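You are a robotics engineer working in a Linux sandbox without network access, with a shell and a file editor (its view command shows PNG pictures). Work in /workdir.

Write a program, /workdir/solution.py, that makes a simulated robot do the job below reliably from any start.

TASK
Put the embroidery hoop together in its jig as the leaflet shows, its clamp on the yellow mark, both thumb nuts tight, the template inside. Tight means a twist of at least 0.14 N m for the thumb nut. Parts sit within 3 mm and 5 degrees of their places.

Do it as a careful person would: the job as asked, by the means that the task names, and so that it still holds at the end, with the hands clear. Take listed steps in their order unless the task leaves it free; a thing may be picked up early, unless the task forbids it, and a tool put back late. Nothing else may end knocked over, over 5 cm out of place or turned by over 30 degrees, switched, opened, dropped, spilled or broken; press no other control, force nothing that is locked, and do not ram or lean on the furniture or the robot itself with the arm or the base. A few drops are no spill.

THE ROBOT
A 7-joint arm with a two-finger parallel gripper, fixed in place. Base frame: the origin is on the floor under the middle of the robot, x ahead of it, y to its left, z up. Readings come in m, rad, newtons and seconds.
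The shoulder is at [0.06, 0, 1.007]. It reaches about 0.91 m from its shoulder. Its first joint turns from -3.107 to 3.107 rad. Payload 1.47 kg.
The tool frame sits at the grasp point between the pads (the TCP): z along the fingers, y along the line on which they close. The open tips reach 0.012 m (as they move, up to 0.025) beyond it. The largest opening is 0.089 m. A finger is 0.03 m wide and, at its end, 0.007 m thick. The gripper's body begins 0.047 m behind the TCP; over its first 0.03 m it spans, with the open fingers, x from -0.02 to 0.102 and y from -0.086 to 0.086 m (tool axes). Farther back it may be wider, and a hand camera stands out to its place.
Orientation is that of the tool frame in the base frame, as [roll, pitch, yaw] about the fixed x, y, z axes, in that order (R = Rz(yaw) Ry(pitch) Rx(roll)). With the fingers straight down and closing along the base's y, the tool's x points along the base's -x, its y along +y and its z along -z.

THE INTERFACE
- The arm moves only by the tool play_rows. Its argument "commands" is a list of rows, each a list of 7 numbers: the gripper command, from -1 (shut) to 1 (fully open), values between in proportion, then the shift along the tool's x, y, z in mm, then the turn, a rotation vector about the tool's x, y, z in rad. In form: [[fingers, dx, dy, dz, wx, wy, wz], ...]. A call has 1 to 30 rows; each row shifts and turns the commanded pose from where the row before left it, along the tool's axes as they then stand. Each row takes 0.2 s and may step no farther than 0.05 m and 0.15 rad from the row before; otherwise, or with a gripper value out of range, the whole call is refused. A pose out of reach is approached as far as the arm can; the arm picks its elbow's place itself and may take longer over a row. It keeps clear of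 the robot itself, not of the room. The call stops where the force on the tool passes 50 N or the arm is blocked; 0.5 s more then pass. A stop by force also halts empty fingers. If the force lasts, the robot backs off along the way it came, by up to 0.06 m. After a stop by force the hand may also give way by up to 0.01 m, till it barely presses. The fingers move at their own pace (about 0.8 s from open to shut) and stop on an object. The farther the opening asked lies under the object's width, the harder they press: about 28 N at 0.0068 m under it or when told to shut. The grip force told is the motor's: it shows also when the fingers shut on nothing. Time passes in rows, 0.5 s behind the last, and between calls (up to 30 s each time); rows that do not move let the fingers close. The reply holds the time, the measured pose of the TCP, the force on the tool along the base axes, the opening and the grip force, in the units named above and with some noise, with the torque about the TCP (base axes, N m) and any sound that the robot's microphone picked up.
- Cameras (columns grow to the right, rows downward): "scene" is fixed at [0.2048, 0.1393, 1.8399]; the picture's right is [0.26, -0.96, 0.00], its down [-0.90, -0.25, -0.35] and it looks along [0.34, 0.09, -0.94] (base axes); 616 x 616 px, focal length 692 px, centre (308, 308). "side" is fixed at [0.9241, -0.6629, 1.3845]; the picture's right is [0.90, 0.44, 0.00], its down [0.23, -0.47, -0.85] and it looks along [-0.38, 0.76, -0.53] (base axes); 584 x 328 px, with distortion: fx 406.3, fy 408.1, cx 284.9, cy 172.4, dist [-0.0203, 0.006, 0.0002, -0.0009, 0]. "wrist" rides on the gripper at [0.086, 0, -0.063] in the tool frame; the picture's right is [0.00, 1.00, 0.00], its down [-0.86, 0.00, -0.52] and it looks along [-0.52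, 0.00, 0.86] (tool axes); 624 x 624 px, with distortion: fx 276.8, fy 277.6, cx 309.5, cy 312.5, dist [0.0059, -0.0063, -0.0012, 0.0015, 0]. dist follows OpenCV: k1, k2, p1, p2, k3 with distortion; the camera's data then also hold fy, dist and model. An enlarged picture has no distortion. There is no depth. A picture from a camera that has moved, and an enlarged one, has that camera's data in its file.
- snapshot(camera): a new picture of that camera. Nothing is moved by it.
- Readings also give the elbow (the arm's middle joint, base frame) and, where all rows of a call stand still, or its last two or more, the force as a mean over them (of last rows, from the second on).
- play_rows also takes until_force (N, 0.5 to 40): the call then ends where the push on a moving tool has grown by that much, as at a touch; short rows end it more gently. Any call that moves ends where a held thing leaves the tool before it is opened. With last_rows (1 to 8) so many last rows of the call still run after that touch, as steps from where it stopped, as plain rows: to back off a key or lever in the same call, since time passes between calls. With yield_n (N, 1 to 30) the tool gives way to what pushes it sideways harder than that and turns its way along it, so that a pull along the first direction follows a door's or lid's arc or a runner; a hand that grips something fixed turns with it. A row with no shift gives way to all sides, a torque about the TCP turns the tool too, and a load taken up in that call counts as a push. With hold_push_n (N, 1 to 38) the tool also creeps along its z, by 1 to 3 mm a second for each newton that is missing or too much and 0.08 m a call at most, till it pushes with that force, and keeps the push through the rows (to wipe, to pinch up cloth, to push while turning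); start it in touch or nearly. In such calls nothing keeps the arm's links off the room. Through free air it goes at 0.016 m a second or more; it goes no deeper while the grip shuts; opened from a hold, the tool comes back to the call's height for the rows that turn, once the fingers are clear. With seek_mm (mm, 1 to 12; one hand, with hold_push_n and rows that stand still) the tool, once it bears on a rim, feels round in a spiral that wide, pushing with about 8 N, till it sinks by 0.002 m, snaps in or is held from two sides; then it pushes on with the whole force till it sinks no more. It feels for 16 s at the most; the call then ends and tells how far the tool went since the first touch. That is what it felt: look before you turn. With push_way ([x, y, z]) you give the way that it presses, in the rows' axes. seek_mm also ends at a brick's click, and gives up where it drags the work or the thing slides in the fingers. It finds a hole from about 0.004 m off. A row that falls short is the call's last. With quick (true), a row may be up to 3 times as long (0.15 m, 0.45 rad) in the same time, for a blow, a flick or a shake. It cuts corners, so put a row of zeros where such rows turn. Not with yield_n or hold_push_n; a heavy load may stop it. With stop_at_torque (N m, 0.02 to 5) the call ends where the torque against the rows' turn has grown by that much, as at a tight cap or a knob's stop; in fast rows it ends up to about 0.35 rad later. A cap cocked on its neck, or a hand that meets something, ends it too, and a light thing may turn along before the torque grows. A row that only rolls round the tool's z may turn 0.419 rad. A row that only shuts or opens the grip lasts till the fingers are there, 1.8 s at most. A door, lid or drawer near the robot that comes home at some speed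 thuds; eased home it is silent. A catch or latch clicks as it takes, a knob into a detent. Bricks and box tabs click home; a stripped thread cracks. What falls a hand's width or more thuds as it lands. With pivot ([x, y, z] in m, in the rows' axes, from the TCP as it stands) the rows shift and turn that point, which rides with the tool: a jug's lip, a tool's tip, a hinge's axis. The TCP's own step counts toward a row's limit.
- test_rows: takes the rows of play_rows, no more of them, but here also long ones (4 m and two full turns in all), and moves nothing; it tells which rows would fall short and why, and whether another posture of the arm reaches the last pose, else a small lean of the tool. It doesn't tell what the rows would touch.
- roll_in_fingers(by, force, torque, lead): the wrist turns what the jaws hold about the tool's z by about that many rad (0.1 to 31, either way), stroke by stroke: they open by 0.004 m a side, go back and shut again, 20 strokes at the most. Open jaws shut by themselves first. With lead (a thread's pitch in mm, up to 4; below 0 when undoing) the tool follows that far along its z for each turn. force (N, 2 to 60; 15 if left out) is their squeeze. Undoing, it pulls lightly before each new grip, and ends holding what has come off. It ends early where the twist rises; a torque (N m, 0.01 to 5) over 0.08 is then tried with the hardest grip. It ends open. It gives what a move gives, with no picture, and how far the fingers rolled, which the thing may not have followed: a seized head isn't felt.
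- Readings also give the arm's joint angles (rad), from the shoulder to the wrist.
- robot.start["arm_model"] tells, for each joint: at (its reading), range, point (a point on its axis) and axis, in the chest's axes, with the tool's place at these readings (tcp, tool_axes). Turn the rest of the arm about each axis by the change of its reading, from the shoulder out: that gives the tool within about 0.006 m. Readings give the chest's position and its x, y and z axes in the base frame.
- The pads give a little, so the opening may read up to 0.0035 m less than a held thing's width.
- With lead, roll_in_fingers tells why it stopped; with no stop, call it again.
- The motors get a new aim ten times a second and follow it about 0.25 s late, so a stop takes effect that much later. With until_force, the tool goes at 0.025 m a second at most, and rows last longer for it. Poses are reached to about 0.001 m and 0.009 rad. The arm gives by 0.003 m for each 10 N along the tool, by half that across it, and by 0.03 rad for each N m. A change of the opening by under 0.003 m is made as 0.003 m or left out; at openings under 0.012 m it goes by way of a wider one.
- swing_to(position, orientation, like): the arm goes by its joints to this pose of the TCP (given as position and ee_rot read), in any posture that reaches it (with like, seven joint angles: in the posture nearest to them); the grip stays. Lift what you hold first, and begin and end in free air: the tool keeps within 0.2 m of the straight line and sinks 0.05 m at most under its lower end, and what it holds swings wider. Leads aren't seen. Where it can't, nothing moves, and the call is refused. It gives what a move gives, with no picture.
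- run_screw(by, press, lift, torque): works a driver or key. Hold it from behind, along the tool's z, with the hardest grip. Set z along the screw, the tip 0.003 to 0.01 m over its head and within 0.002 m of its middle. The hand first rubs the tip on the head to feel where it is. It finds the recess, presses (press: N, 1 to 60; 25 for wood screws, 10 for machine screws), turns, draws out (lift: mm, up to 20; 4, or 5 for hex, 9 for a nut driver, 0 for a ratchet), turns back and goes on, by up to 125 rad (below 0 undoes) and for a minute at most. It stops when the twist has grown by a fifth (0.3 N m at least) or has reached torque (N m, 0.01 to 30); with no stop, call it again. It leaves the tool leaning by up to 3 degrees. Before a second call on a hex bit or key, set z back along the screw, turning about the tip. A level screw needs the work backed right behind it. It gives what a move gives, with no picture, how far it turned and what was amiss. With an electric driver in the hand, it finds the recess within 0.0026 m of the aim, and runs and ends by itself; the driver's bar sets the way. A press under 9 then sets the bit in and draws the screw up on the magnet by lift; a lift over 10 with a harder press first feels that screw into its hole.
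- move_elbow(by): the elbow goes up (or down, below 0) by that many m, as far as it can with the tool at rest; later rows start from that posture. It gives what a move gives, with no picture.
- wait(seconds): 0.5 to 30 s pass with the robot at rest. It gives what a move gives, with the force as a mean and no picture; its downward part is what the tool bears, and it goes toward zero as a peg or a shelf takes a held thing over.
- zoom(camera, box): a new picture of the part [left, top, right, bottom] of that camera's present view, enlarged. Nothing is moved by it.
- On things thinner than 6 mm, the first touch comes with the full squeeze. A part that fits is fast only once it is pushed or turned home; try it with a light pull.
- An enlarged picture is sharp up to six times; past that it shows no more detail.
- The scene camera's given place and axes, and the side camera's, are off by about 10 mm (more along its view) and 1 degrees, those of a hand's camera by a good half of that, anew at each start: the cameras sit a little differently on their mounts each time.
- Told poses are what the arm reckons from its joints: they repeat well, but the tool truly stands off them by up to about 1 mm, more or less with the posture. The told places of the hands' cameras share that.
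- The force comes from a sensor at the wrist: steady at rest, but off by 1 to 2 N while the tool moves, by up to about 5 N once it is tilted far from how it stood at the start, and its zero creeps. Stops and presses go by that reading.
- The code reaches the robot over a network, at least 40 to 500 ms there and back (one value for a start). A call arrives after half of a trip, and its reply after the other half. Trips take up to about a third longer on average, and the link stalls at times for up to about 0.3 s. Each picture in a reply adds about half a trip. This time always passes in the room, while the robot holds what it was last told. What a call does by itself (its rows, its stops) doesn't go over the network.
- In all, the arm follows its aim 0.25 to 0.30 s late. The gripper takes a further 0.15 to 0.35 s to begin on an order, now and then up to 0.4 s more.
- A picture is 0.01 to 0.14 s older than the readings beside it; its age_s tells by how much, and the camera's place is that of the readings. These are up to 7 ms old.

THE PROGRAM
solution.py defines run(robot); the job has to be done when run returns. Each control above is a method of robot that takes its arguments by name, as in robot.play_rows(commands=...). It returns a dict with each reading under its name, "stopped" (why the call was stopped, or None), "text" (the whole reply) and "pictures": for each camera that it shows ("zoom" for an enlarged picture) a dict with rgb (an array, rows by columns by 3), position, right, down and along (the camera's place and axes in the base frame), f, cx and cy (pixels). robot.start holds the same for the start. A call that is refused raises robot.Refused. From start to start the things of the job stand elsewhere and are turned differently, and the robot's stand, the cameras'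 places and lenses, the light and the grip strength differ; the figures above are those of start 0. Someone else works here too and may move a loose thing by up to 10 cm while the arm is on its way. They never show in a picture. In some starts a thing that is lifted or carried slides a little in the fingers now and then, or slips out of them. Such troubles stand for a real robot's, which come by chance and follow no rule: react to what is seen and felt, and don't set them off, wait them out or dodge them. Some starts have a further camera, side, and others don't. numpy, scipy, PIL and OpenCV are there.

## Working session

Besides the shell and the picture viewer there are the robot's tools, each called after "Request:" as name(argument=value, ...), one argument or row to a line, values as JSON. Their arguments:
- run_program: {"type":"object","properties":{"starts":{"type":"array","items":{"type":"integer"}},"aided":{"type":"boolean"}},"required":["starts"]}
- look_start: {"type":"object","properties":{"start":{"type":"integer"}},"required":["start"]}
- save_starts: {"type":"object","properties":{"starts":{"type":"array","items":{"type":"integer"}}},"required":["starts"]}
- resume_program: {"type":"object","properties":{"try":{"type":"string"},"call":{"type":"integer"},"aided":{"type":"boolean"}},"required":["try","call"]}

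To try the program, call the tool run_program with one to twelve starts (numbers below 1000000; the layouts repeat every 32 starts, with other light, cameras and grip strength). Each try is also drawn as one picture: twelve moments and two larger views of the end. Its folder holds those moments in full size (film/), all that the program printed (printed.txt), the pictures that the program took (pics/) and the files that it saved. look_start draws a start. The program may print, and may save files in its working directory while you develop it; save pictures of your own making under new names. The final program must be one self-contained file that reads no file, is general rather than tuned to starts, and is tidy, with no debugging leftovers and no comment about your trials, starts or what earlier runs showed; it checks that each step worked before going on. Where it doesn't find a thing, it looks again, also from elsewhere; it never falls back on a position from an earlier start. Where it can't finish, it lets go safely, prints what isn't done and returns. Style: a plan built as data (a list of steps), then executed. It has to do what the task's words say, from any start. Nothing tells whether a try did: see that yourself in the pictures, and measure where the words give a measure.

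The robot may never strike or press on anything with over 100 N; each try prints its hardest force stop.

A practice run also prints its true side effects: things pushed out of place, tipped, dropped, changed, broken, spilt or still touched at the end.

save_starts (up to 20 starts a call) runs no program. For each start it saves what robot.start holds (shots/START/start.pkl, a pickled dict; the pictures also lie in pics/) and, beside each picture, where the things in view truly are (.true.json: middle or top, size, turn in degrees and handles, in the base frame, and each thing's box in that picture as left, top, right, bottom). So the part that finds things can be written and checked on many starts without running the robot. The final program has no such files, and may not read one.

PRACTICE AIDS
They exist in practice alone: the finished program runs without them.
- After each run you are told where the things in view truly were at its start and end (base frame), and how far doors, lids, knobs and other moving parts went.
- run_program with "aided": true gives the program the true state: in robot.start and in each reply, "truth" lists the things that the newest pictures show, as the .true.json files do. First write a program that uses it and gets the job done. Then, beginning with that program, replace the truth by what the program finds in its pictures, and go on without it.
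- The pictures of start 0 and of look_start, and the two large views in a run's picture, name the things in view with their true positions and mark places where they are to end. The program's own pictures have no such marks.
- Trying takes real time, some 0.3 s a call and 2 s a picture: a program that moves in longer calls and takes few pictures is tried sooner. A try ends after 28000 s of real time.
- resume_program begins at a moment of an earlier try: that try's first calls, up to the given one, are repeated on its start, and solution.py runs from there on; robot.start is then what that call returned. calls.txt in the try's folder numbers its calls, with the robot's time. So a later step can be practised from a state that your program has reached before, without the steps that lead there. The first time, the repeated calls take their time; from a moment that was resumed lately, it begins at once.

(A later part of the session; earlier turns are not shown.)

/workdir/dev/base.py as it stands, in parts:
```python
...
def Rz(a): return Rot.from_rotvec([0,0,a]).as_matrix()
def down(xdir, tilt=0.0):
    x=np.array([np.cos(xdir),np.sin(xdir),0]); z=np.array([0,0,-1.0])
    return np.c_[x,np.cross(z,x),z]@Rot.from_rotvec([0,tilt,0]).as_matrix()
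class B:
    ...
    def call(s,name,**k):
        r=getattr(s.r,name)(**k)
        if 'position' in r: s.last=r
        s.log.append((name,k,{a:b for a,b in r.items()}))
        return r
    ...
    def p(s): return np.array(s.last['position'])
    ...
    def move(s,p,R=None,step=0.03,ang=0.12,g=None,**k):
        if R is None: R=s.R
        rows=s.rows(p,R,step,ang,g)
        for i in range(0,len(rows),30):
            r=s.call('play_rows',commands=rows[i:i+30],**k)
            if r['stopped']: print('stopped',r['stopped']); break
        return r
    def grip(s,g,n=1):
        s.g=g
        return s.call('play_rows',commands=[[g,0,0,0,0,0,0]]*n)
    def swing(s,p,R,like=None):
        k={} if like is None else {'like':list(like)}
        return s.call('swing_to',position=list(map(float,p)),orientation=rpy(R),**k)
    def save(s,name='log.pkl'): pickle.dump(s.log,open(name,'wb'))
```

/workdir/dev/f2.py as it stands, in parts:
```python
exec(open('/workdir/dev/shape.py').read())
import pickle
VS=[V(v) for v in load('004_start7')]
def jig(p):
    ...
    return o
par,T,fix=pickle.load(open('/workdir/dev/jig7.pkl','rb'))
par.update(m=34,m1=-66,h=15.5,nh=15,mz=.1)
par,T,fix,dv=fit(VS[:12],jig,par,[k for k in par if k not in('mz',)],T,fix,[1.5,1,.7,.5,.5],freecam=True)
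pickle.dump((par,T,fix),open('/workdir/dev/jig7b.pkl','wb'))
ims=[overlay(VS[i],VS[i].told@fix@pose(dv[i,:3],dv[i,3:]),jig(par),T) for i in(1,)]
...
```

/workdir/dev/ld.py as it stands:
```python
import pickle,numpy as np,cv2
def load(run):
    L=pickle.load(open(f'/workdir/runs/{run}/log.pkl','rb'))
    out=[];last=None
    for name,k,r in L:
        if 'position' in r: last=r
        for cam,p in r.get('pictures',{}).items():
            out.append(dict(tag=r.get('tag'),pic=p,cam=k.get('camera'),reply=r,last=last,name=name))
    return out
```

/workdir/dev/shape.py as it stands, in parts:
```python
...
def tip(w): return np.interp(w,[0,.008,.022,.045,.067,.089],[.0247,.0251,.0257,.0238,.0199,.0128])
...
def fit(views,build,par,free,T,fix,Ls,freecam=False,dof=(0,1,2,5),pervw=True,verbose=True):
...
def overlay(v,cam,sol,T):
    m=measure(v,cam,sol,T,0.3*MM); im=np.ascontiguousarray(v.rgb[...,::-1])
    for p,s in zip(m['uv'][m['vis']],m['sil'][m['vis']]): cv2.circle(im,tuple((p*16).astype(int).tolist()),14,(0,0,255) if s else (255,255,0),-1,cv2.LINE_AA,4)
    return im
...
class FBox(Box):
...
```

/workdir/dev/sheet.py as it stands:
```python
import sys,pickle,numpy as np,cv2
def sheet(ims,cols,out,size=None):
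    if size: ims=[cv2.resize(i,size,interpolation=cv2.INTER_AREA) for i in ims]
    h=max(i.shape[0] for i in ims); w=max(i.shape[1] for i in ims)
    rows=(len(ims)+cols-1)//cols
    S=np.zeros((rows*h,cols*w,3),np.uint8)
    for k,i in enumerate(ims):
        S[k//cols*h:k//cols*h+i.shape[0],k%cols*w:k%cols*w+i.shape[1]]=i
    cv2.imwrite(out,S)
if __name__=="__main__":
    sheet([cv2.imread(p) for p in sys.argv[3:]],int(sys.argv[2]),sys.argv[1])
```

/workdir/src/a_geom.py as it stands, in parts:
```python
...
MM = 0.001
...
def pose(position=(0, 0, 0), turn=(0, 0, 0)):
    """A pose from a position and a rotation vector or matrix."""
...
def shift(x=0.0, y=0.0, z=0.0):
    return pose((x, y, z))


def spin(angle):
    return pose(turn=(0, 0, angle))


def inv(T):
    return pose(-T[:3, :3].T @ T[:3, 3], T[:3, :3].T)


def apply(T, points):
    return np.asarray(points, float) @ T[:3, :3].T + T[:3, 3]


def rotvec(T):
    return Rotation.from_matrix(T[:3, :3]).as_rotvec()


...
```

View /workdir/dev/s1.png

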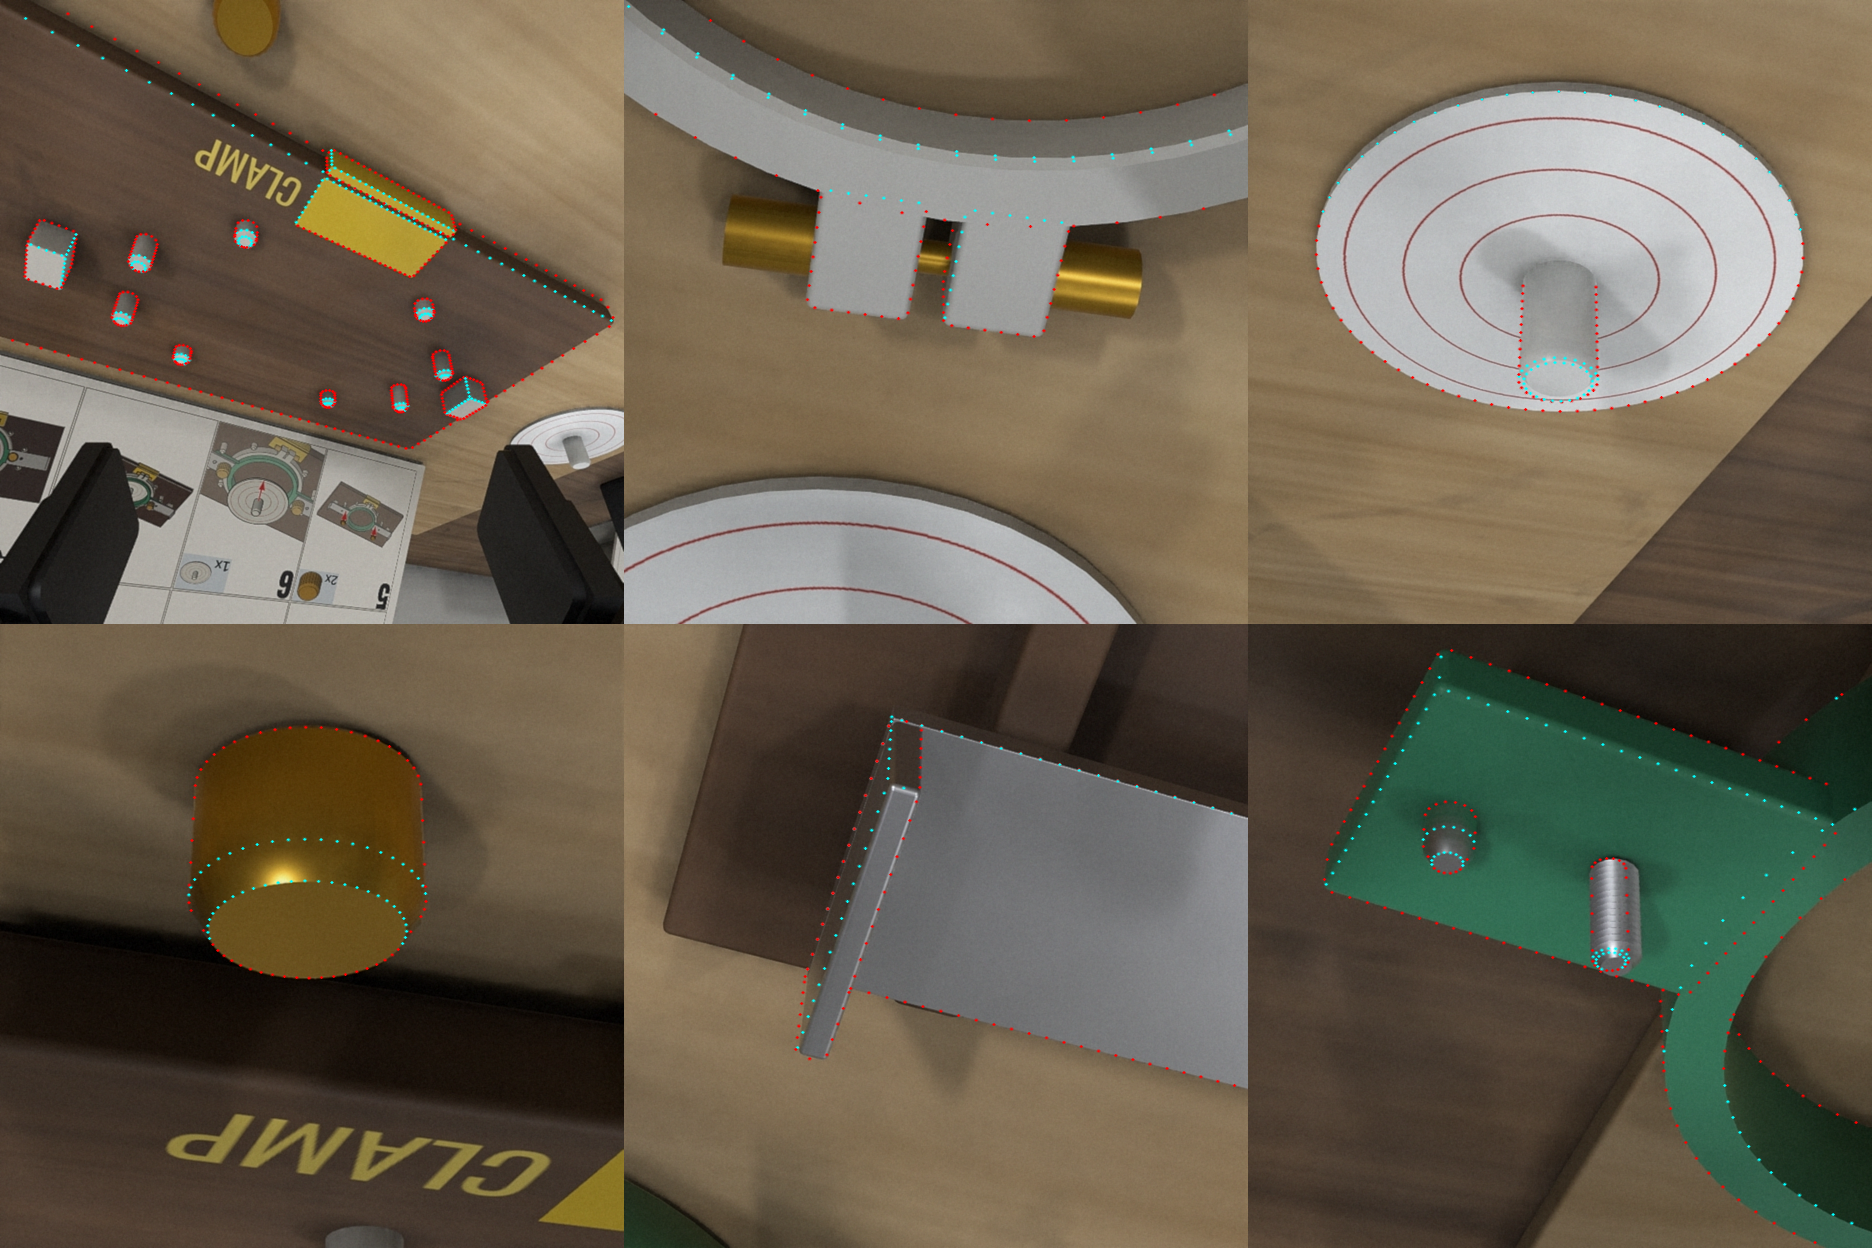

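```bash
cd /workdir
cat > dev/e3.py <<'EOF'
def run(robot):
    b=B(robot)
    try: go(b,robot)
    finally: b.save()
def go(b,robot):
    yaw=np.radians(-45); J=np.array([0.5055,0.3500,0]); RJ=Rz(yaw)
    def at(x,y,z): return J+RJ@np.array([x,y,z])
    front=yaw-np.pi/2
    R=down(front+1.57); p=at(0.05,-0.2,0.86)
    r=b.swing(p,R,like=[0.3,0.0,0,1.6,0,1.3,1.3])
    C=[p.copy(),R.copy()]
    def show(tag):
        print(tag,'t',b.last['time'],'err mm',((b.p-C[0])*1000).round(1),'mrad',(Rot.from_matrix(b.R@C[1].T).as_rotvec()*1000).round(0))
    def rel(rows,**k):
        for x in rows:
            C[0]=C[0]+C[1]@np.array(x[:3])/1000; C[1]=C[1]@Rot.from_rotvec(x[3:]).as_matrix()
        return b.call('play_rows',commands=[[b.g]+list(x) for x in rows],**k)
    show('swing')
    for i in range(3): b.call('wait',seconds=0.5); show('wait')
    Z=[0]*6
    for i in range(3): rel([Z]); show('zero')
    for i in range(3):
        rel([[20,0,0,0,0,0]]*2); show('+x'); b.call('wait',seconds=0.5); show('  wait')
        rel([[-20,0,0,0,0,0]]*2); show('-x'); b.call('wait',seconds=0.5); show('  wait')
    for i in range(8): rel([[0.25,0,0,0,0,0]]); show('+x .25')
    for i in range(8): rel([[-0.25,0,0,0,0,0]]); show('-x .25')
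    for i in range(6): rel([[0,0.25,0,0,0,0]]); show('+y .25')
    for i in range(6): rel([[0,-0.25,0,0,0,0]]); show('-y .25')
    for i in range(6): rel([[0,0,3,0,0,0]]); show('+z 3')
    for i in range(3): rel([[0,0,-3,0,0,0]]); show('-z 3')
    for i in range(4): rel([[0,0,0,0,0,0.003]]); show('+wz')
    for i in range(4): rel([[0,0,0,0.003,0,0]]); show('+wx')
    for g in (1,0.2,-0.5,-0.85):
        r=b.grip(g); b.call('wait',seconds=0.5)
        r=b.call('snapshot',camera='wrist'); b.log[-1][2]['tag']='full'
        h={1:150,.2:110,-.5:70,-.85:60}[g]
        r=b.call('zoom',camera='wrist',box=[312-h,400-h,312+h,400+h]); b.log[-1][2]['tag']='fing'
    b.call('snapshot',camera='side'); b.call('snapshot',camera='scene')
    b.move(at(0.0,-0.2,0.9),down(front+1.57)); b.grip(1); b.call('snapshot',camera='wrist')
    b.move(at(0.235,-0.168,0.85),down(front+0.3)); b.call('wait',seconds=0.5); b.call('zoom',camera='wrist',box=[156,120,468,432])
EOF
cat dev/base.py dev/e3.py > solution.py
```

```text
(no output)
```

Request:
run_program(
  starts=[7],
  aided=true,
)

```text
start 7: the program ran to its end; ended at 112 s after 88 calls; force stops 0; side effects: none; picture: runs/005_start7/film.png
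truly, at the start (base frame, m): outer ring middle [0.224, 0.446, 0.751], turned 144.0 degrees; inner ring middle [0.714, 0.119, 0.761], turned -53.0 degrees; hoop arm middle [0.53, 0.042, 0.769], turned -45.0 degrees; hoop arm middle [0.573, 0.086, 0.769], turned -45.0 degrees; centring template middle [0.32, 0.575, 0.76], turned 47.0 degrees; thumb nut middle [0.25, 0.276, 0.754], turned -116.0 degrees; thumb nut middle [0.474, 0.2, 0.754], turned 123.0 degrees; hoop jig middle [0.504, 0.349, 0.763], turned -45.0 degrees; hoop board middle [0.527, 0.371, 0.743], turned -45.0 degrees; arm rest middle [0.552, 0.064, 0.753], turned -45.0 degrees; leaflet middle [0.667, 0.512, 0.879], turned -45.0 degrees
truly, at the end (base frame, m): outer ring middle [0.224, 0.446, 0.751], turned 144.0 degrees; inner ring middle [0.714, 0.119, 0.761], turned -53.0 degrees; hoop arm middle [0.53, 0.042, 0.769], turned -45.0 degrees; hoop arm middle [0.573, 0.086, 0.769], turned -45.0 degrees; centring template middle [0.32, 0.575, 0.76], turned 47.0 degrees; thumb nut middle [0.25, 0.276, 0.754], turned -116.0 degrees; thumb nut middle [0.474, 0.2, 0.754], turned 123.0 degrees; arm rest middle [0.552, 0.064, 0.753], turned -45.0 degrees; hoop jig middle [0.504, 0.349, 0.763], turned -45.0 degrees; hoop board middle [0.527, 0.371, 0.743], turned -45.0 degrees; peg block middle [0.93, -0.103, 0.753], turned -45.0 degrees
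 .25 t 33.7 err mm [ 0.6 -0.   0.1] mrad [ 1.  2. -1.]
+x .25 t 34.9 err mm [0.4 0.1 0.2] mrad [ 1.  2. -1.]
+x .25 t 36.0 err mm [0.2 0.3 0.2] mrad [ 1.  2. -1.]
+x .25 t 37.2 err mm [0.1 0.5 0.2] mrad [ 1.  2. -1.]
+x .25 t 38.4 err mm [-0.1  0.7  0.2] mrad [ 1.  2. -1.]
+x .25 t 39.6 err mm [-0.1 -0.3  0.1] mrad [ 1.  2. -1.]
+x .25 t 40.8 err mm [-0.3  0.   0.1] mrad [ 1.  2. -1.]
+x .25 t 41.9 err mm [ 0.4  0.4 -0.2] mrad [ 1.  2. -1.]
-x .25 t 43.1 err mm [ 0.5  0.2 -0.2] mrad [ 1.  2. -1.]
-x .25 t 44.2 err mm [ 0.7  0.  -0.2] mrad [ 1.  2. -1.]
-x .25 t 45.4 err mm [-0.  -0.2  0.1] mrad [ 1.  2. -1.]
-x .25 t 46.5 err mm [ 0.2 -0.5  0. ] mrad [ 1.  2. -1.]
-x .25 t 47.7 err mm [0.  0.1 0. ] mrad [1. 2. 1.]
-x .25 t 48.8 err mm [ 0.2 -0.2  0. ] mrad [ 1.  2. -1.]
-x .25 t 49.9 err mm [ 0.4 -0.3  0. ] mrad [ 1.  2. -1.]
-x .25 t 51.0 err mm [ 0.6 -0.5  0. ] mrad [ 1.  2. -1.]
+y .25 t 52.2 err mm [ 0.7 -0.3  0. ] mrad [ 1.  2. -1.]
+y .25 t 53.3 err mm [ 0.9 -0.2  0. ] mrad [ 1.  2. -1.]
+y .25 t 54.5 err mm [-0.  -0.1  0. ] mrad [ 1.  2. -1.]
+y .25 t 55.7 err mm [ 0.3  0.1 -0.1] mrad [ 1.  2. -1.]
+y .25 t 56.9 err mm [ 0.5  0.2 -0.1] mrad [ 1.  2. -1.]
+y .25 t 58.0 err mm [ 0.6  0.4 -0.1] mrad [ 1.  2. -1.]
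-y .25 t 59.1 err mm [ 0.5  0.3 -0.1] mrad [ 1.  2. -1.]
-y .25 t 60.2 err mm [ 0.3 -0.  -0.1] mrad [ 1.  2. -1.]
-y .25 t 61.5 err mm [ 0.1 -0.1 -0.1] mrad [ 1.  2. -1.]
-y .25 t 62.6 err mm [-0.1 -0.3 -0.1] mrad [ 1.  2. -1.]
-y .25 t 63.7 err mm [ 1.  -0.2  0. ] mrad [ 1.  2. -1.]
-y .25 t 64.8 err mm [ 0.9 -0.4  0. ] mrad [ 1.  2. -1.]
+z 3 t 66.0 err mm [ 0.9 -0.3 -0.2] mrad [ 1.  2. -1.]
+z 3 t 67.1 err mm [-0.  -0.4 -0.4] mrad [ 1.  2. -1.]
+z 3 t 68.3 err mm [-0.1 -0.2  0. ] mrad [ 1.  2. -1.]
+z 3 t 69.4 err mm [-0.  -0.5 -0.5] mrad [ 1.  2. -1.]
+z 3 t 70.6 err mm [-0.2 -0.3 -0.3] mrad [ 1.  2. -1.]
+z 3 t 71.8 err mm [ 0.3 -0.3  0.1] mrad [ 1.  2. -1.]
-z 3 t 72.9 err mm [ 0.2 -0.  -0.1] mrad [ 1.  2. -1.]
-z 3 t 74.1 err mm [ 0.2 -0.2  0.3] mrad [ 3.  0. -1.]
-z 3 t 75.2 err mm [-0.1 -0.2  0.2] mrad [ 3.  0. -1.]
+wz t 76.4 err mm [-0.2 -0.3 -0.1] mrad [1. 2. 2.]
+wz t 77.6 err mm [-0.2 -0.3 -0.1] mrad [ 2.  1. -4.]
+wz t 78.7 err mm [-0.2 -0.2 -0.1] mrad [ 2.  1. -1.]
+wz t 79.9 err mm [-0.2 -0.2 -0.1] mrad [2. 1. 2.]
+wx t 81.1 err mm [-0.2 -0.2 -0.1] mrad [-0.  3.  2.]
+wx t 82.2 err mm [-0.2 -0.2 -0.1] mrad [-2.  5.  2.]
+wx t 83.4 err mm [ 0.3 -0.1 -0.1] mrad [-2. -2.  2.]
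+wx t 84.5 err mm [ 0.3 -0.1 -0.1] mrad [-5.  0.  2.]
```

```bash
cd /workdir; head -21 runs/005_start7/printed.txt; python3 - <<'EOF'
import sys; sys.path.insert(0,'dev')
from ld import *; from sheet import sheet
V=load('005_start7')
sheet([V[i]['pic']['rgb'][...,::-1] for i in (3,5,7,4,10,11)],3,'dev/s1.png')
EOF
```

```text
swing t 5.2 err mm [ 0.3 -0.  -0.1] mrad [ 3.  0. -1.]
wait t 6.6 err mm [ 0.3 -0.  -0.1] mrad [ 1.  2. -1.]
wait t 8.0 err mm [ 0.3 -0.  -0.1] mrad [ 1.  2. -1.]
wait t 9.4 err mm [ 0.3 -0.  -0.1] mrad [ 1.  2. -1.]
zero t 10.6 err mm [ 0.3 -0.  -0.1] mrad [ 1.  2. -1.]
zero t 11.7 err mm [ 0.3 -0.1 -0.1] mrad [ 1.  2. -1.]
zero t 12.9 err mm [ 0.3 -0.  -0.1] mrad [ 1.  2. -1.]
+x t 15.0 err mm [-0.2  0.9  0. ] mrad [1. 2. 1.]
  wait t 16.6 err mm [-0.1  0.8  0.1] mrad [ 1.  2. -1.]
-x t 18.7 err mm [ 0.9 -0.  -0.3] mrad [ 1.  2. -1.]
  wait t 20.1 err mm [ 0.8  0.1 -0.3] mrad [ 1.  2. -1.]
+x t 22.2 err mm [ 0.2  0.6 -0.2] mrad [1. 2. 1.]
  wait t 23.6 err mm [ 0.3  0.5 -0.2] mrad [ 1.  2. -1.]
-x t 25.7 err mm [ 1.  -0.3 -0.2] mrad [ 1.  2. -1.]
  wait t 27.1 err mm [ 1.  -0.3 -0.2] mrad [ 1.  2. -1.]
+x t 28.4 err mm [ 0.7 -0.   0.1] mrad [ 2.  2. -1.]
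  wait t 29.8 err mm [ 0.6 -0.4  0.1] mrad [ 1.  2. -1.]
-x t 31.1 err mm [ 0.8 -0.2  0.1] mrad [ 1. -1.  1.]
  wait t 32.6 err mm [ 0.8 -0.2  0.1] mrad [ 1.  2. -1.]
+x .25 t 33.7 err mm [ 0.6 -0.   0.1] mrad [ 1.  2. -1.]
+x .25 t 34.9 err mm [0.4 0.1 0.2] mrad [ 1.  2. -1.]
```

View /workdir/dev/s1.png

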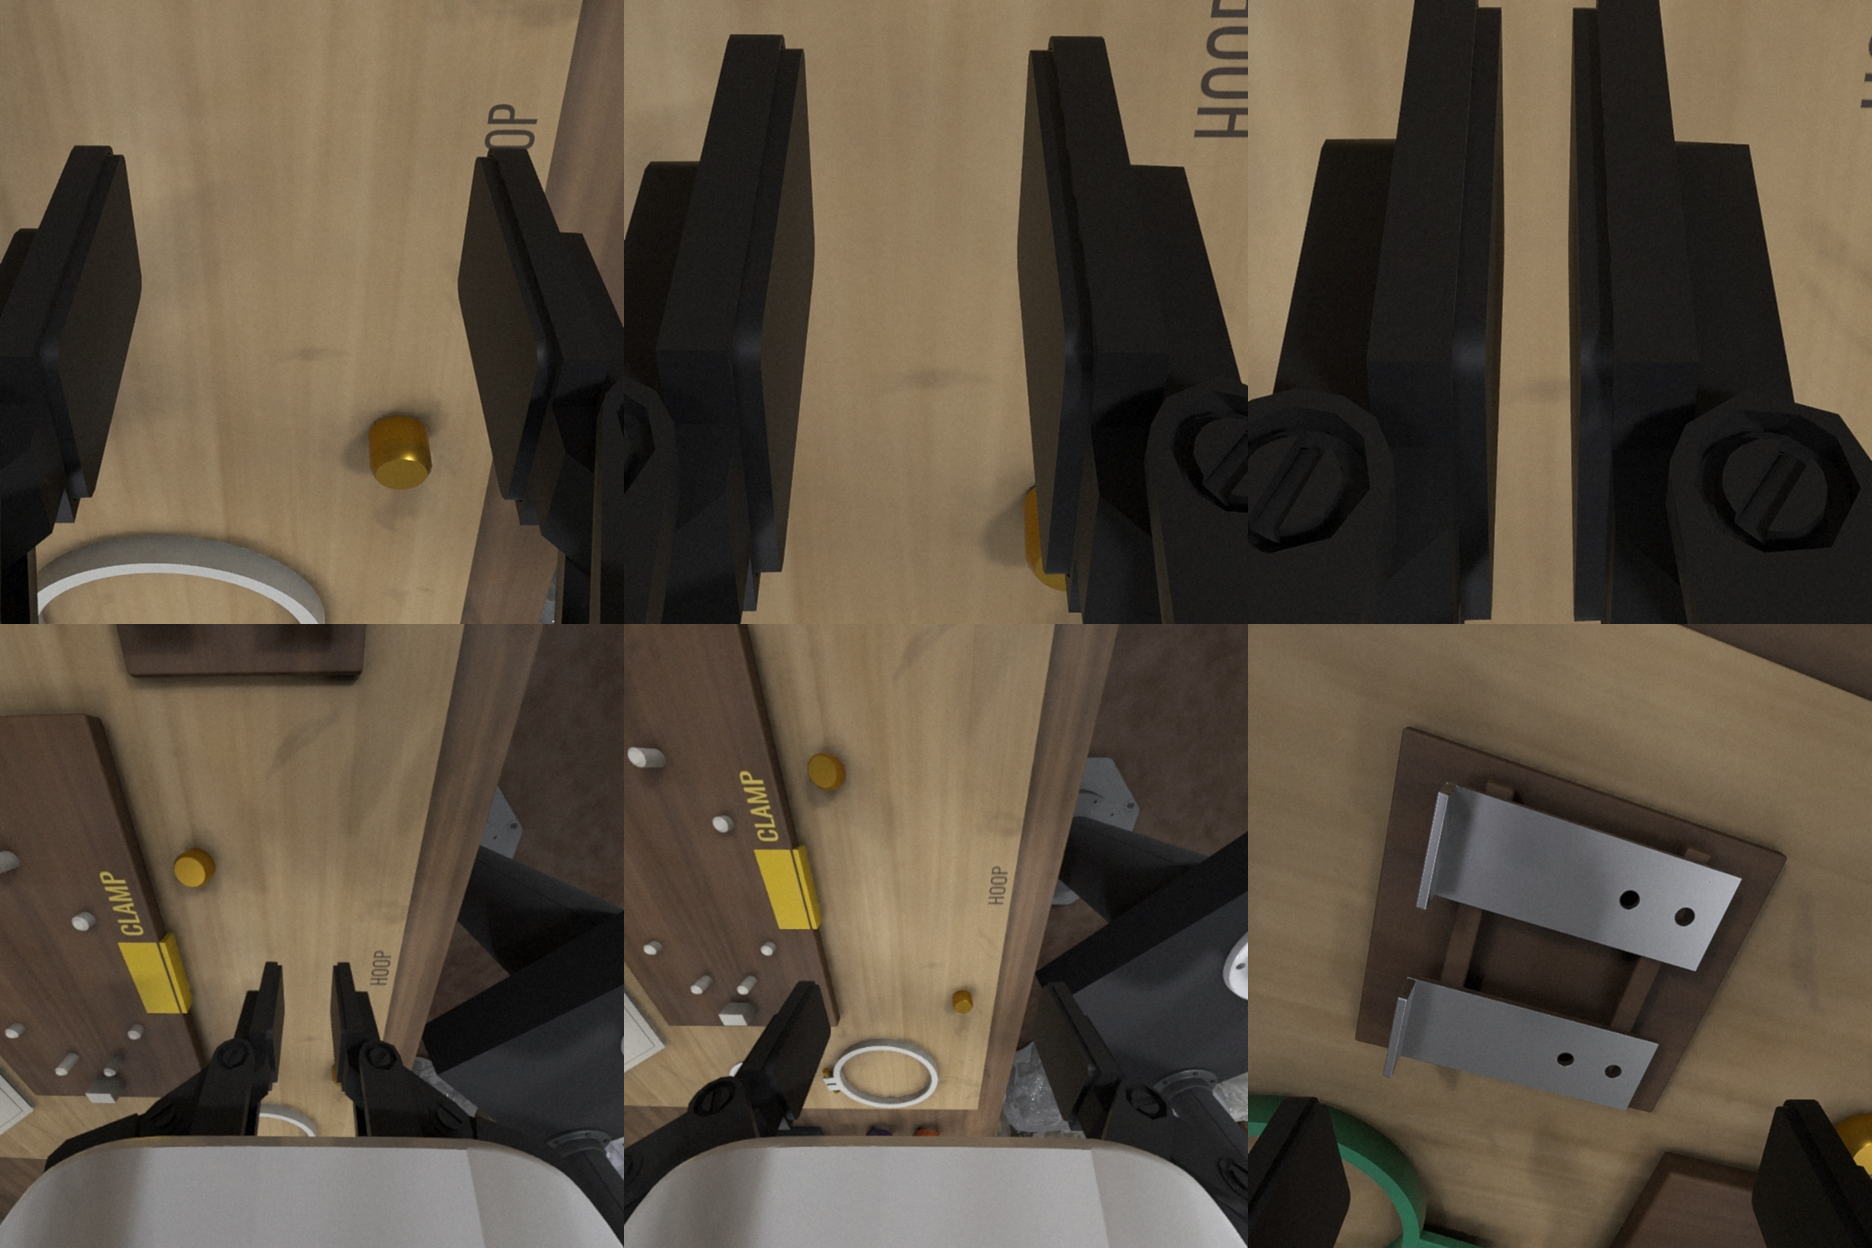

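```bash
cd /workdir; cat > dev/f3.py <<'EOF'
exec(open('/workdir/dev/shape.py').read())
import pickle
src=open('/workdir/dev/f2.py').read(); exec(src[src.index('def jig'):src.index('par,T,fix=')])
VS=[V(v) for v in load('004_start7')]
par,T,fix=pickle.load(open('/workdir/dev/jig7b.pkl','rb'))
par.update(qx=92,b0=122,b1=138,m=34,n=34,m1=-66,m0=-93,n0=-99,y0=-95)
F=[k for k in par if k not in('mz','qx','m','n','m1','n0')]
for PIX in (0.0,0.5):
    p2,T2,f2,dv=fit(VS[:12],jig,par,F,T,fix,[1,.7,.5],freecam=True)
par,T,fix=p2,T2,f2
V0=[V(v) for v in load('003_start0')]
v0=[V0[i] for i in (2,4,6,8,10,12,14)]
_,T0,fix0,dv=fit(v0,jig,par,[],shift(.611,.2435,.762)@spin(-np.pi/4),np.eye(4),[6,5,4,3,2],freecam=True,pervw=False,verbose=False)
_,T0,fix0,dv=fit(v0,jig,par,[],T0,fix0,[1.5,1,.7,.5],freecam=True,verbose=False)
pickle.dump((par,T,fix,T0,fix0),open('/workdir/dev/jig7c.pkl','wb'))
for v in (V0[1],V0[2],V0[5],VS[0],VS[5]):
    M=inv(v.tool)@v.told; print((M[:3,3]/MM).round(1),M[:3,2].round(4),M[:3,0].round(4))
EOF
python3 dev/f3.py | grep -v '^L [^0]\|^L 0.7\|^{}'
```

```text
L 0.5 med [0.09 0.09 0.08 0.07 0.08 0.08 0.1  0.09 0.04 0.07 0.06 0.07]
{'a': 159.12, 'y0': -95.07, 'y1': 94.4, 'h': 16.25, 'm0': -93.15, 'nz': 0.01, 'b0': 122.22, 'b1': 137.85, 'bw': 11.8, 'bh': 17.17, 'px': 52.6, 'py': 52.62, 'ph': 9.33, 'pr': 4.99, 'pc': 2.36, 'pi': 1.93, 'qy': 21.91, 'qh': 17.33, 'qr': 5.0, 'qc': 2.34, 'qi': 1.93, 'nh': 13.46}
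T [0.5048 0.35   0.7611] [  0.     0.   -44.91] fix [ 0.32  5.14 -9.04] [ 0.014  0.238 -0.398]
dv mm [0.25 0.31 0.09 0.17 0.23 0.35 0.22 0.13 0.23 0.09 0.09 0.24]
L 0.5 med [0.09 0.09 0.08 0.08 0.08 0.08 0.1  0.09 0.04 0.06 0.05 0.07]
{'a': 159.13, 'y0': -95.07, 'y1': 94.4, 'h': 16.33, 'm0': -93.15, 'nz': 0.01, 'b0': 122.22, 'b1': 137.87, 'bw': 11.81, 'bh': 17.15, 'px': 52.6, 'py': 52.62, 'ph': 9.34, 'pr': 4.99, 'pc': 2.36, 'pi': 1.93, 'qy': 21.91, 'qh': 17.34, 'qr': 5.0, 'qc': 2.35, 'qi': 1.93, 'nh': 13.43}
T [0.5048 0.35   0.761 ] [  0.     0.   -44.89] fix [ 0.22  5.02 -8.9 ] [ 0.052  0.211 -0.407]
dv mm [0.26 0.33 0.05 0.2  0.25 0.33 0.18 0.14 0.2  0.16 0.08 0.3 ]
T [0.6127 0.2445 0.7603] [  0.     0.   -45.08] fix [ 0.91  0.12 -9.25] [-0.369 -0.099 -0.363]
T [0.6128 0.2447 0.7616] [  0.    0.  -44.9] fix [  0.7    0.82 -10.07] [-0.403 -0.067 -0.536]
dv mm [0.17 0.18 0.25 0.08 0.15 0.11 0.24]
[ 85.3  -0.1 -61.2] [-0.5161  0.0011  0.8565] [ 1.2e-03  1.0e+00 -5.0e-04]
[ 85.4  -0.1 -61.5] [-5.168e-01  8.000e-04  8.561e-01] [ 1.2e-03  1.0e+00 -2.0e-04]
[ 85.8  -1.2 -62.1] [-0.517  -0.0012  0.856 ] [-4.0e-04  1.0e+00  1.1e-03]
[ 86.8   0.7 -61.9] [-5.167e-01 -5.000e-04  8.562e-01] [2.e-04 1.e+00 7.e-04]
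[ 86.    0.8 -61.6] [-5.174e-01  4.000e-04  8.558e-01] [ 0.e+00  1.e+00 -4.e-04]
```

```bash
cd /workdir; cat > dev/f4.py <<'EOF'
exec(open('/workdir/dev/shape.py').read())
import pickle
np.set_printoptions(suppress=True,linewidth=200)
for run in('004_start7','003_start0','005_start7'):
    L=[v for v in load(run) if v['cam']=='wrist']; VS=[V(v) for v in L]
    A=np.vstack([np.c_[v.tool[:3,:3],np.eye(3)] for v in VS]); b=np.concatenate([v.told[:3,3]-v.tool[:3,3] for v in VS])/MM
    x=np.linalg.lstsq(A,b,rcond=1e-2)[0]; print(run,x.round(2),(A@x-b).std().round(2))
    for v,l in list(zip(VS,L))[::3]:
        print('  ',v.tool[:3,3].round(3),'d world',((v.told[:3,3]-apply(v.tool,[.086,0,-.063]))/MM).round(1),'rot',(rotvec(inv(v.tool)@v.told@inv(pose(turn=np.array([[0,-0.8558,-0.5173],[1,0,0],[0,-0.5173,0.8558]]))))*1000).round(1))
for s in range(16):
    d=pickle.load(open(f'/workdir/shots/{s}/start.pkl','rb')); p=d['pictures']['wrist']
    tool=pose(d['position'],Rotation.from_euler('xyz',d['ee_rot']).as_matrix())
    print(s,((p['position']-apply(tool,[.086,0,-.063]))/MM).round(1),((np.array(d['arm_model']['tcp'])+d['chest position']-d['position'])/MM).round(1),p['f'],p['cx'],p['cy'],p.get('dist'))
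EOF
python3 dev/f4.py
```

```text
004_start7 [ 86.24  -0.01 -62.91  -1.01   0.05  -0.98] 0.16
   [0.477 0.322 0.93 ] d world [-1.1 -0.1 -1.1] rot [ 0.7  0.7 -0.2]
   [0.495 0.315 0.91 ] d world [-0.9 -0.  -0.8] rot [0.2 0.9 0.3]
   [0.491 0.336 0.93 ] d world [-1.1 -0.2 -1.4] rot [-1.4  1.1  0.7]
   [0.565 0.278 0.84 ] d world [-1.2 -0.  -1.1] rot [ 0.7  0.9 -1.1]
   [0.218 0.434 0.85 ] d world [-1.3 -0.1 -1.1] rot [ 1.2 -0.6 -0.7]
   [0.237 0.44  0.851] d world [-0.7 -0.  -0.8] rot [ 0.1 -0.2 -0.1]
   [0.315 0.563 0.85 ] d world [-1.2 -0.5 -1.3] rot [ 0.2 -0.2 -0.3]
   [0.333 0.568 0.85 ] d world [-0.7  0.  -1. ] rot [ 0.2 -0.2 -1. ]
   [0.479 0.186 0.806] d world [-0.9 -0.2 -1.2] rot [-0.9  0.5 -0.7]
   [0.533 0.028 0.835] d world [-1.  -0.1 -1.2] rot [-0.5  0.9 -0.3]
   [0.557 0.104 0.823] d world [-1.4 -0.1 -1.1] rot [ 0.1 -0.5  0.9]
   [0.599 0.062 0.824] d world [-0.5 -0.1 -1.3] rot [-0.8  0.6 -1.3]
   [0.718 0.106 0.87 ] d world [-0.8 -0.3 -1.1] rot [-0.2  0.8  0.1]
   [0.755 0.04  0.823] d world [-0.8  0.  -1.2] rot [ 0.1  0.3 -0.5]
   [0.659 0.168 0.823] d world [-1.  -0.2 -1. ] rot [ 0.5  0.6 -0.7]
003_start0 [ 86.42  -0.25 -64.17   0.54   1.1   -2.42] 0.23
   [0.526 0.157 0.95 ] d world [ 0.3  0.4 -0.9] rot [ 1.3 -0.6 -0.7]
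   [0.596 0.199 0.86 ] d world [ 0.7  0.6 -1.3] rot [0.5 0.2 1.2]
   [0.625 0.2   0.859] d world [ 0.8  0.8 -0.8] rot [1.5 0.4 1.4]
   [0.584 0.213 0.839] d world [ 0.8  1.1 -0.9] rot [0.7 1.  0.1]
   [0.554 0.257 0.82 ] d world [ 0.5  0.7 -1.3] rot [-1.   0.6 -0.5]
   [0.476 0.108 0.851] d world [ 0.5  0.8 -0.9] rot [-0.6  1.5  0.3]
   [0.476 0.108 0.8  ] d world [ 0.3  0.9 -1.1] rot [0.9 1.  0.2]
005_start7 [ 86.27   0.26 -30.69  -0.74  -0.01  31.21] 0.09
   [0.4   0.173 0.851] d world [-0.4 -0.3 -1.2] rot [-0.5  0.9 -1.2]
   [0.4   0.173 0.851] d world [-0.4 -0.3 -1.2] rot [-0.5  0.9 -1.2]
   [0.4   0.173 0.851] d world [-0.4 -0.3 -1.1] rot [-0.4  0.8 -1.2]
   [0.552 0.067 0.85 ] d world [-1.1 -0.  -1. ] rot [ 0.5 -0.2  0.1]
0 [ 0.4  1.3 -1.1] [-0.1  0.3 -0. ] 276.8 309.5 312.5 [ 0.0059 -0.0063 -0.0012  0.0015  0.    ]
1 [-0.8  0.9 -0.9] [-0.1  0.2  0.1] 276.8 309.5 312.5 [ 0.0059 -0.0063 -0.0012  0.0015  0.    ]
2 [ 0.5  0.3 -0.9] [0.1 0.1 0. ] 276.8 309.5 312.5 [ 0.0059 -0.0063 -0.0012  0.0015  0.    ]
3 [-0.2  0.9 -1.3] [-0.1  0.   0.2] 276.8 309.5 312.5 [ 0.0059 -0.0063 -0.0012  0.0015  0.    ]
4 [-0.4 -0.9 -1.3] [-0.2  0.1 -0.3] 276.8 309.5 312.5 [ 0.0059 -0.0063 -0.0012  0.0015  0.    ]
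5 [-0.6  0.6 -1.1] [-0.1  0.   0.1] 276.8 309.5 312.5 [ 0.0059 -0.0063 -0.0012  0.0015  0.    ]
6 [ 0.5 -0.4 -0.9] [-0.2  0.  -0. ] 276.8 309.5 312.5 [ 0.0059 -0.0063 -0.0012  0.0015  0.    ]
7 [-1.1  0.1 -1. ] [ 0.   0.  -0.2] 276.8 309.5 312.5 [ 0.0059 -0.0063 -0.0012  0.0015  0.    ]
8 [ 0.4 -0.7 -0.7] [-0.1  0.1  0.1] 276.8 309.5 312.5 [ 0.0059 -0.0063 -0.0012  0.0015  0.    ]
9 [-0.7 -0.9 -1.2] [0.2 0.1 0. ] 276.8 309.5 312.5 [ 0.0059 -0.0063 -0.0012  0.0015  0.    ]
10 [ 0.5  0.4 -0.8] [0.1 0.3 0.1] 276.8 309.5 312.5 [ 0.0059 -0.0063 -0.0012  0.0015  0.    ]
11 [ 0.6 -0.2 -0.8] [0.3 0.  0. ] 276.8 309.5 312.5 [ 0.0059 -0.0063 -0.0012  0.0015  0.    ]
12 [-1.5  0.  -1.2] [-0.2 -0.1 -0.2] 276.8 309.5 312.5 [ 0.0059 -0.0063 -0.0012  0.0015  0.    ]
13 [-0.3  0.8 -1. ] [-0.1  0.1 -0.2] 276.8 309.5 312.5 [ 0.0059 -0.0063 -0.0012  0.0015  0.    ]
14 [-1.   0.1 -0.7] [-0.1  0.1 -0.1] 276.8 309.5 312.5 [ 0.0059 -0.0063 -0.0012  0.0015  0.    ]
15 [ 0.6 -0.2 -1. ] [-0.1  0.   0.2] 276.8 309.5 312.5 [ 0.0059 -0.0063 -0.0012  0.0015  0.    ]
```

```bash
cd /workdir; cat >> dev/shape.py <<'EOF'
MOUNT=pose((.0862,0,-.0629),Rotation.from_matrix([[0,-0.8562,-0.5167],[1,0,0],[0,-0.5167,0.8562]]).as_matrix())
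class V2(V):
    def __init__(s,v):
        V.__init__(s,v); s.tool=pose(s.tool[:3,3],(s.told@inv(MOUNT))[:3,:3]); s.told=s.tool@MOUNT
EOF
cat > dev/f5.py <<'EOF'
exec(open('/workdir/dev/shape.py').read())
import pickle
src=open('/workdir/dev/f2.py').read(); exec(src[src.index('def jig'):src.index('par,T,fix=')])
VS=[V2(v) for v in load('004_start7')]
par,T,fix,T0,fix0=pickle.load(open('/workdir/dev/jig7c.pkl','rb'))
_,T,fix,dv=fit(VS[:12],jig,par,[],shift(.001,0,.001)@T,fix,[1.5,1,.7,.5],freecam=True,verbose=False)
V0=[V2(v) for v in load('003_start0')]
v0=[V0[i] for i in (2,4,6,8,10,12,14)]
_,T0,fix0,dv=fit(v0,jig,par,[],shift(-.0006,-.0008,.001)@T0,fix0,[1.5,1,.7,.5],freecam=True,verbose=False)
pickle.dump((par,T,fix,T0,fix0),open('/workdir/dev/jig7d.pkl','wb'))
_hand=hand; hand=lambda w:[]
def fing(w):
    h=w/2/MM
    def b(p):
        o=[]
        for s in(1,-1):
            o+=[FBox((-p['a'],p['a']),(s*(h+p['p']),s*(h+p['t'])),(p['tip']-35,p['tip']),pitch=1,key=(50,s)),FBox((-p['b'],p['b']),(s*(h+p['i']),s*(h+p['p'])),(p['tip']-35,p['ptip']),pitch=1,key=(51,s))]
        return o
    return b
_ae=all_edges
def all_edges(solids,eye):
    P,Tn,sil,vis=_ae(solids,eye); tp=P[:,2].max()
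    inner=np.abs(P[:,1])<np.abs(P[:,1]).min()+1e-4; outer=np.abs(P[:,1])>np.abs(P[:,1]).max()-1e-4
    vert=np.abs(Tn[:,2])>.5; alongx=np.abs(Tn[:,0])>.5; alongy=np.abs(Tn[:,1])>.5
    keep=(outer&vert&(P[:,0]>0)&(P[:,2]<tp-.003)&(P[:,2]>tp-.012))|(alongy&(P[:,0]>0)&(P[:,2]>tp-.003))|(inner&alongx&(P[:,2]>tp-.005)&(np.abs(P[:,0])<.012))|(inner&vert&(P[:,0]<0)&(P[:,2]<tp-.005)&(P[:,2]>tp-.03))
    return P,Tn,sil,vis&keep
ims=[]
VF=[V2(v) for v in load('005_start7')[:8]]
for vs,fx in [([VF[1]],fix),([VS[0]],fix),([VS[4]],fix),([V0[15]],fix0),([VF[3]],fix),([VF[5]],fix),([V0[18]],fix0),([VF[7]],fix)]:
    v=vs[0]; t=tip(v.w)/MM
    p=dict(a=15,b=14.5,p=2,t=7,i=0,tip=t,ptip=t-1)
    print('w',v.w,'touch tip',t)
    p,_,_,_=fit(vs,fing(v.w),p,['tip','ptip','t','i'],v.tool,fx,[1.5,1,.5,.3],dof=(1,),pervw=False,verbose=False)
    print('   dy',(inv(v.tool)@_)[:3,3] if False else '')
    ims.append(overlay(v,v.told@fx,fing(v.w)(p),v.tool))
sheet([ims[0],ims[3],ims[5]],3,'/workdir/dev/s1.png')
EOF
sed -i "s/p,_,_,_=fit(vs,fing/p,Tf,_,_=fit(vs,fing/; s/print('   dy'.*/print('   dy',((inv(v.tool)@Tf)[:3,3]\/MM).round(2))/; s/dof=(1,),pervw/dof=(0,1),pervw/" dev/f5.py
python3 dev/f5.py | grep -v '^L [^0]\|^L 0.7\|^{}'
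```

```text
T [0.5058 0.35   0.7623] [  0.    0.  -44.9] fix [ 0.21  5.22 -9.19] [ 0.056  0.208 -0.404]
dv mm [0.2  0.16 0.06 0.16 0.17 0.33 0.19 0.1  0.22 0.21 0.25 0.17]
T [0.6123 0.2436 0.764 ] [  0.    0.  -44.7] fix [ -0.17   1.21 -11.32] [-0.402  0.043 -0.712]
dv mm [0.23 0.13 0.63 0.31 0.11 0.11 0.34]
w 0.0888 touch tip 12.864545454545452
{'tip': 5.25, 'ptip': 14.16, 't': 12.42, 'i': 2.88}
T [0.397 0.176 0.851] [-165.64   69.53   -0.54] fix [ 0.21  5.22 -9.19] [ 0.056  0.208 -0.404]
   dy [-3.9  -0.1  -0.01]
w 0.0888 touch tip 12.864545454545452
{'tip': 13.28, 'ptip': 9.79, 't': 8.41, 'i': -0.3}
T [0.4765 0.3212 0.9296] [  68.89 -166.22    0.46] fix [ 0.21  5.22 -9.19] [ 0.056  0.208 -0.404]
   dy [ 1.14 -0.06  0.  ]
w 0.0888 touch tip 12.864545454545452
{'tip': 4.76, 'ptip': 10.61, 't': 13.35, 'i': 3.89}
T [0.5004 0.3277 0.9301] [-1.6613e+02  6.8820e+01  3.0000e-02] fix [ 0.21  5.22 -9.19] [ 0.056  0.208 -0.404]
   dy [-7.24 -0.05  0.01]
w 0.0888 touch tip 12.864545454545452
{'tip': 14.12, 'ptip': 10.6, 't': 8.96, 'i': 0.84}
T [0.4775 0.1085 0.8514] [  68.82 -166.18    0.38] fix [ -0.17   1.21 -11.32] [-0.402  0.043 -0.712]
   dy [-1.62 -0.64 -0.  ]
w 0.0529 touch tip 22.399545454545457
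{'tip': 26.61, 'ptip': 24.35, 't': 9.38, 'i': 1.09}
T [0.3971 0.1759 0.851 ] [-165.64   69.53   -0.54] fix [ 0.21  5.22 -9.19] [ 0.056  0.208 -0.404]
   dy [-3.78 -0.09 -0.01]
w 0.0218 touch tip 25.691428571428574
{'tip': 21.28, 'ptip': 27.15, 't': 8.31, 'i': 0.51}
T [0.3972 0.1758 0.8509] [-165.64   69.53   -0.54] fix [ 0.21  5.22 -9.19] [ 0.056  0.208 -0.404]
   dy [-3.62 -0.11 -0.01]
w 0.0221 touch tip 25.691739130434783
{'tip': 26.9, 'ptip': 27.49, 't': 9.35, 'i': 1.61}
T [0.4809 0.1099 0.8002] [  68.38 -166.26    0.39] fix [ -0.17   1.21 -11.32] [-0.402  0.043 -0.712]
   dy [-5.27 -1.79 -0.02]
w 0.0059 touch tip 24.995
{'tip': 24.96, 'ptip': 23.67, 't': 7.2, 'i': 0.04}
T [0.3996 0.1734 0.8509] [-165.64   69.53   -0.54] fix [ 0.21  5.22 -9.19] [ 0.056  0.208 -0.404]
   dy [-0.3 -0.1 -0. ]
```

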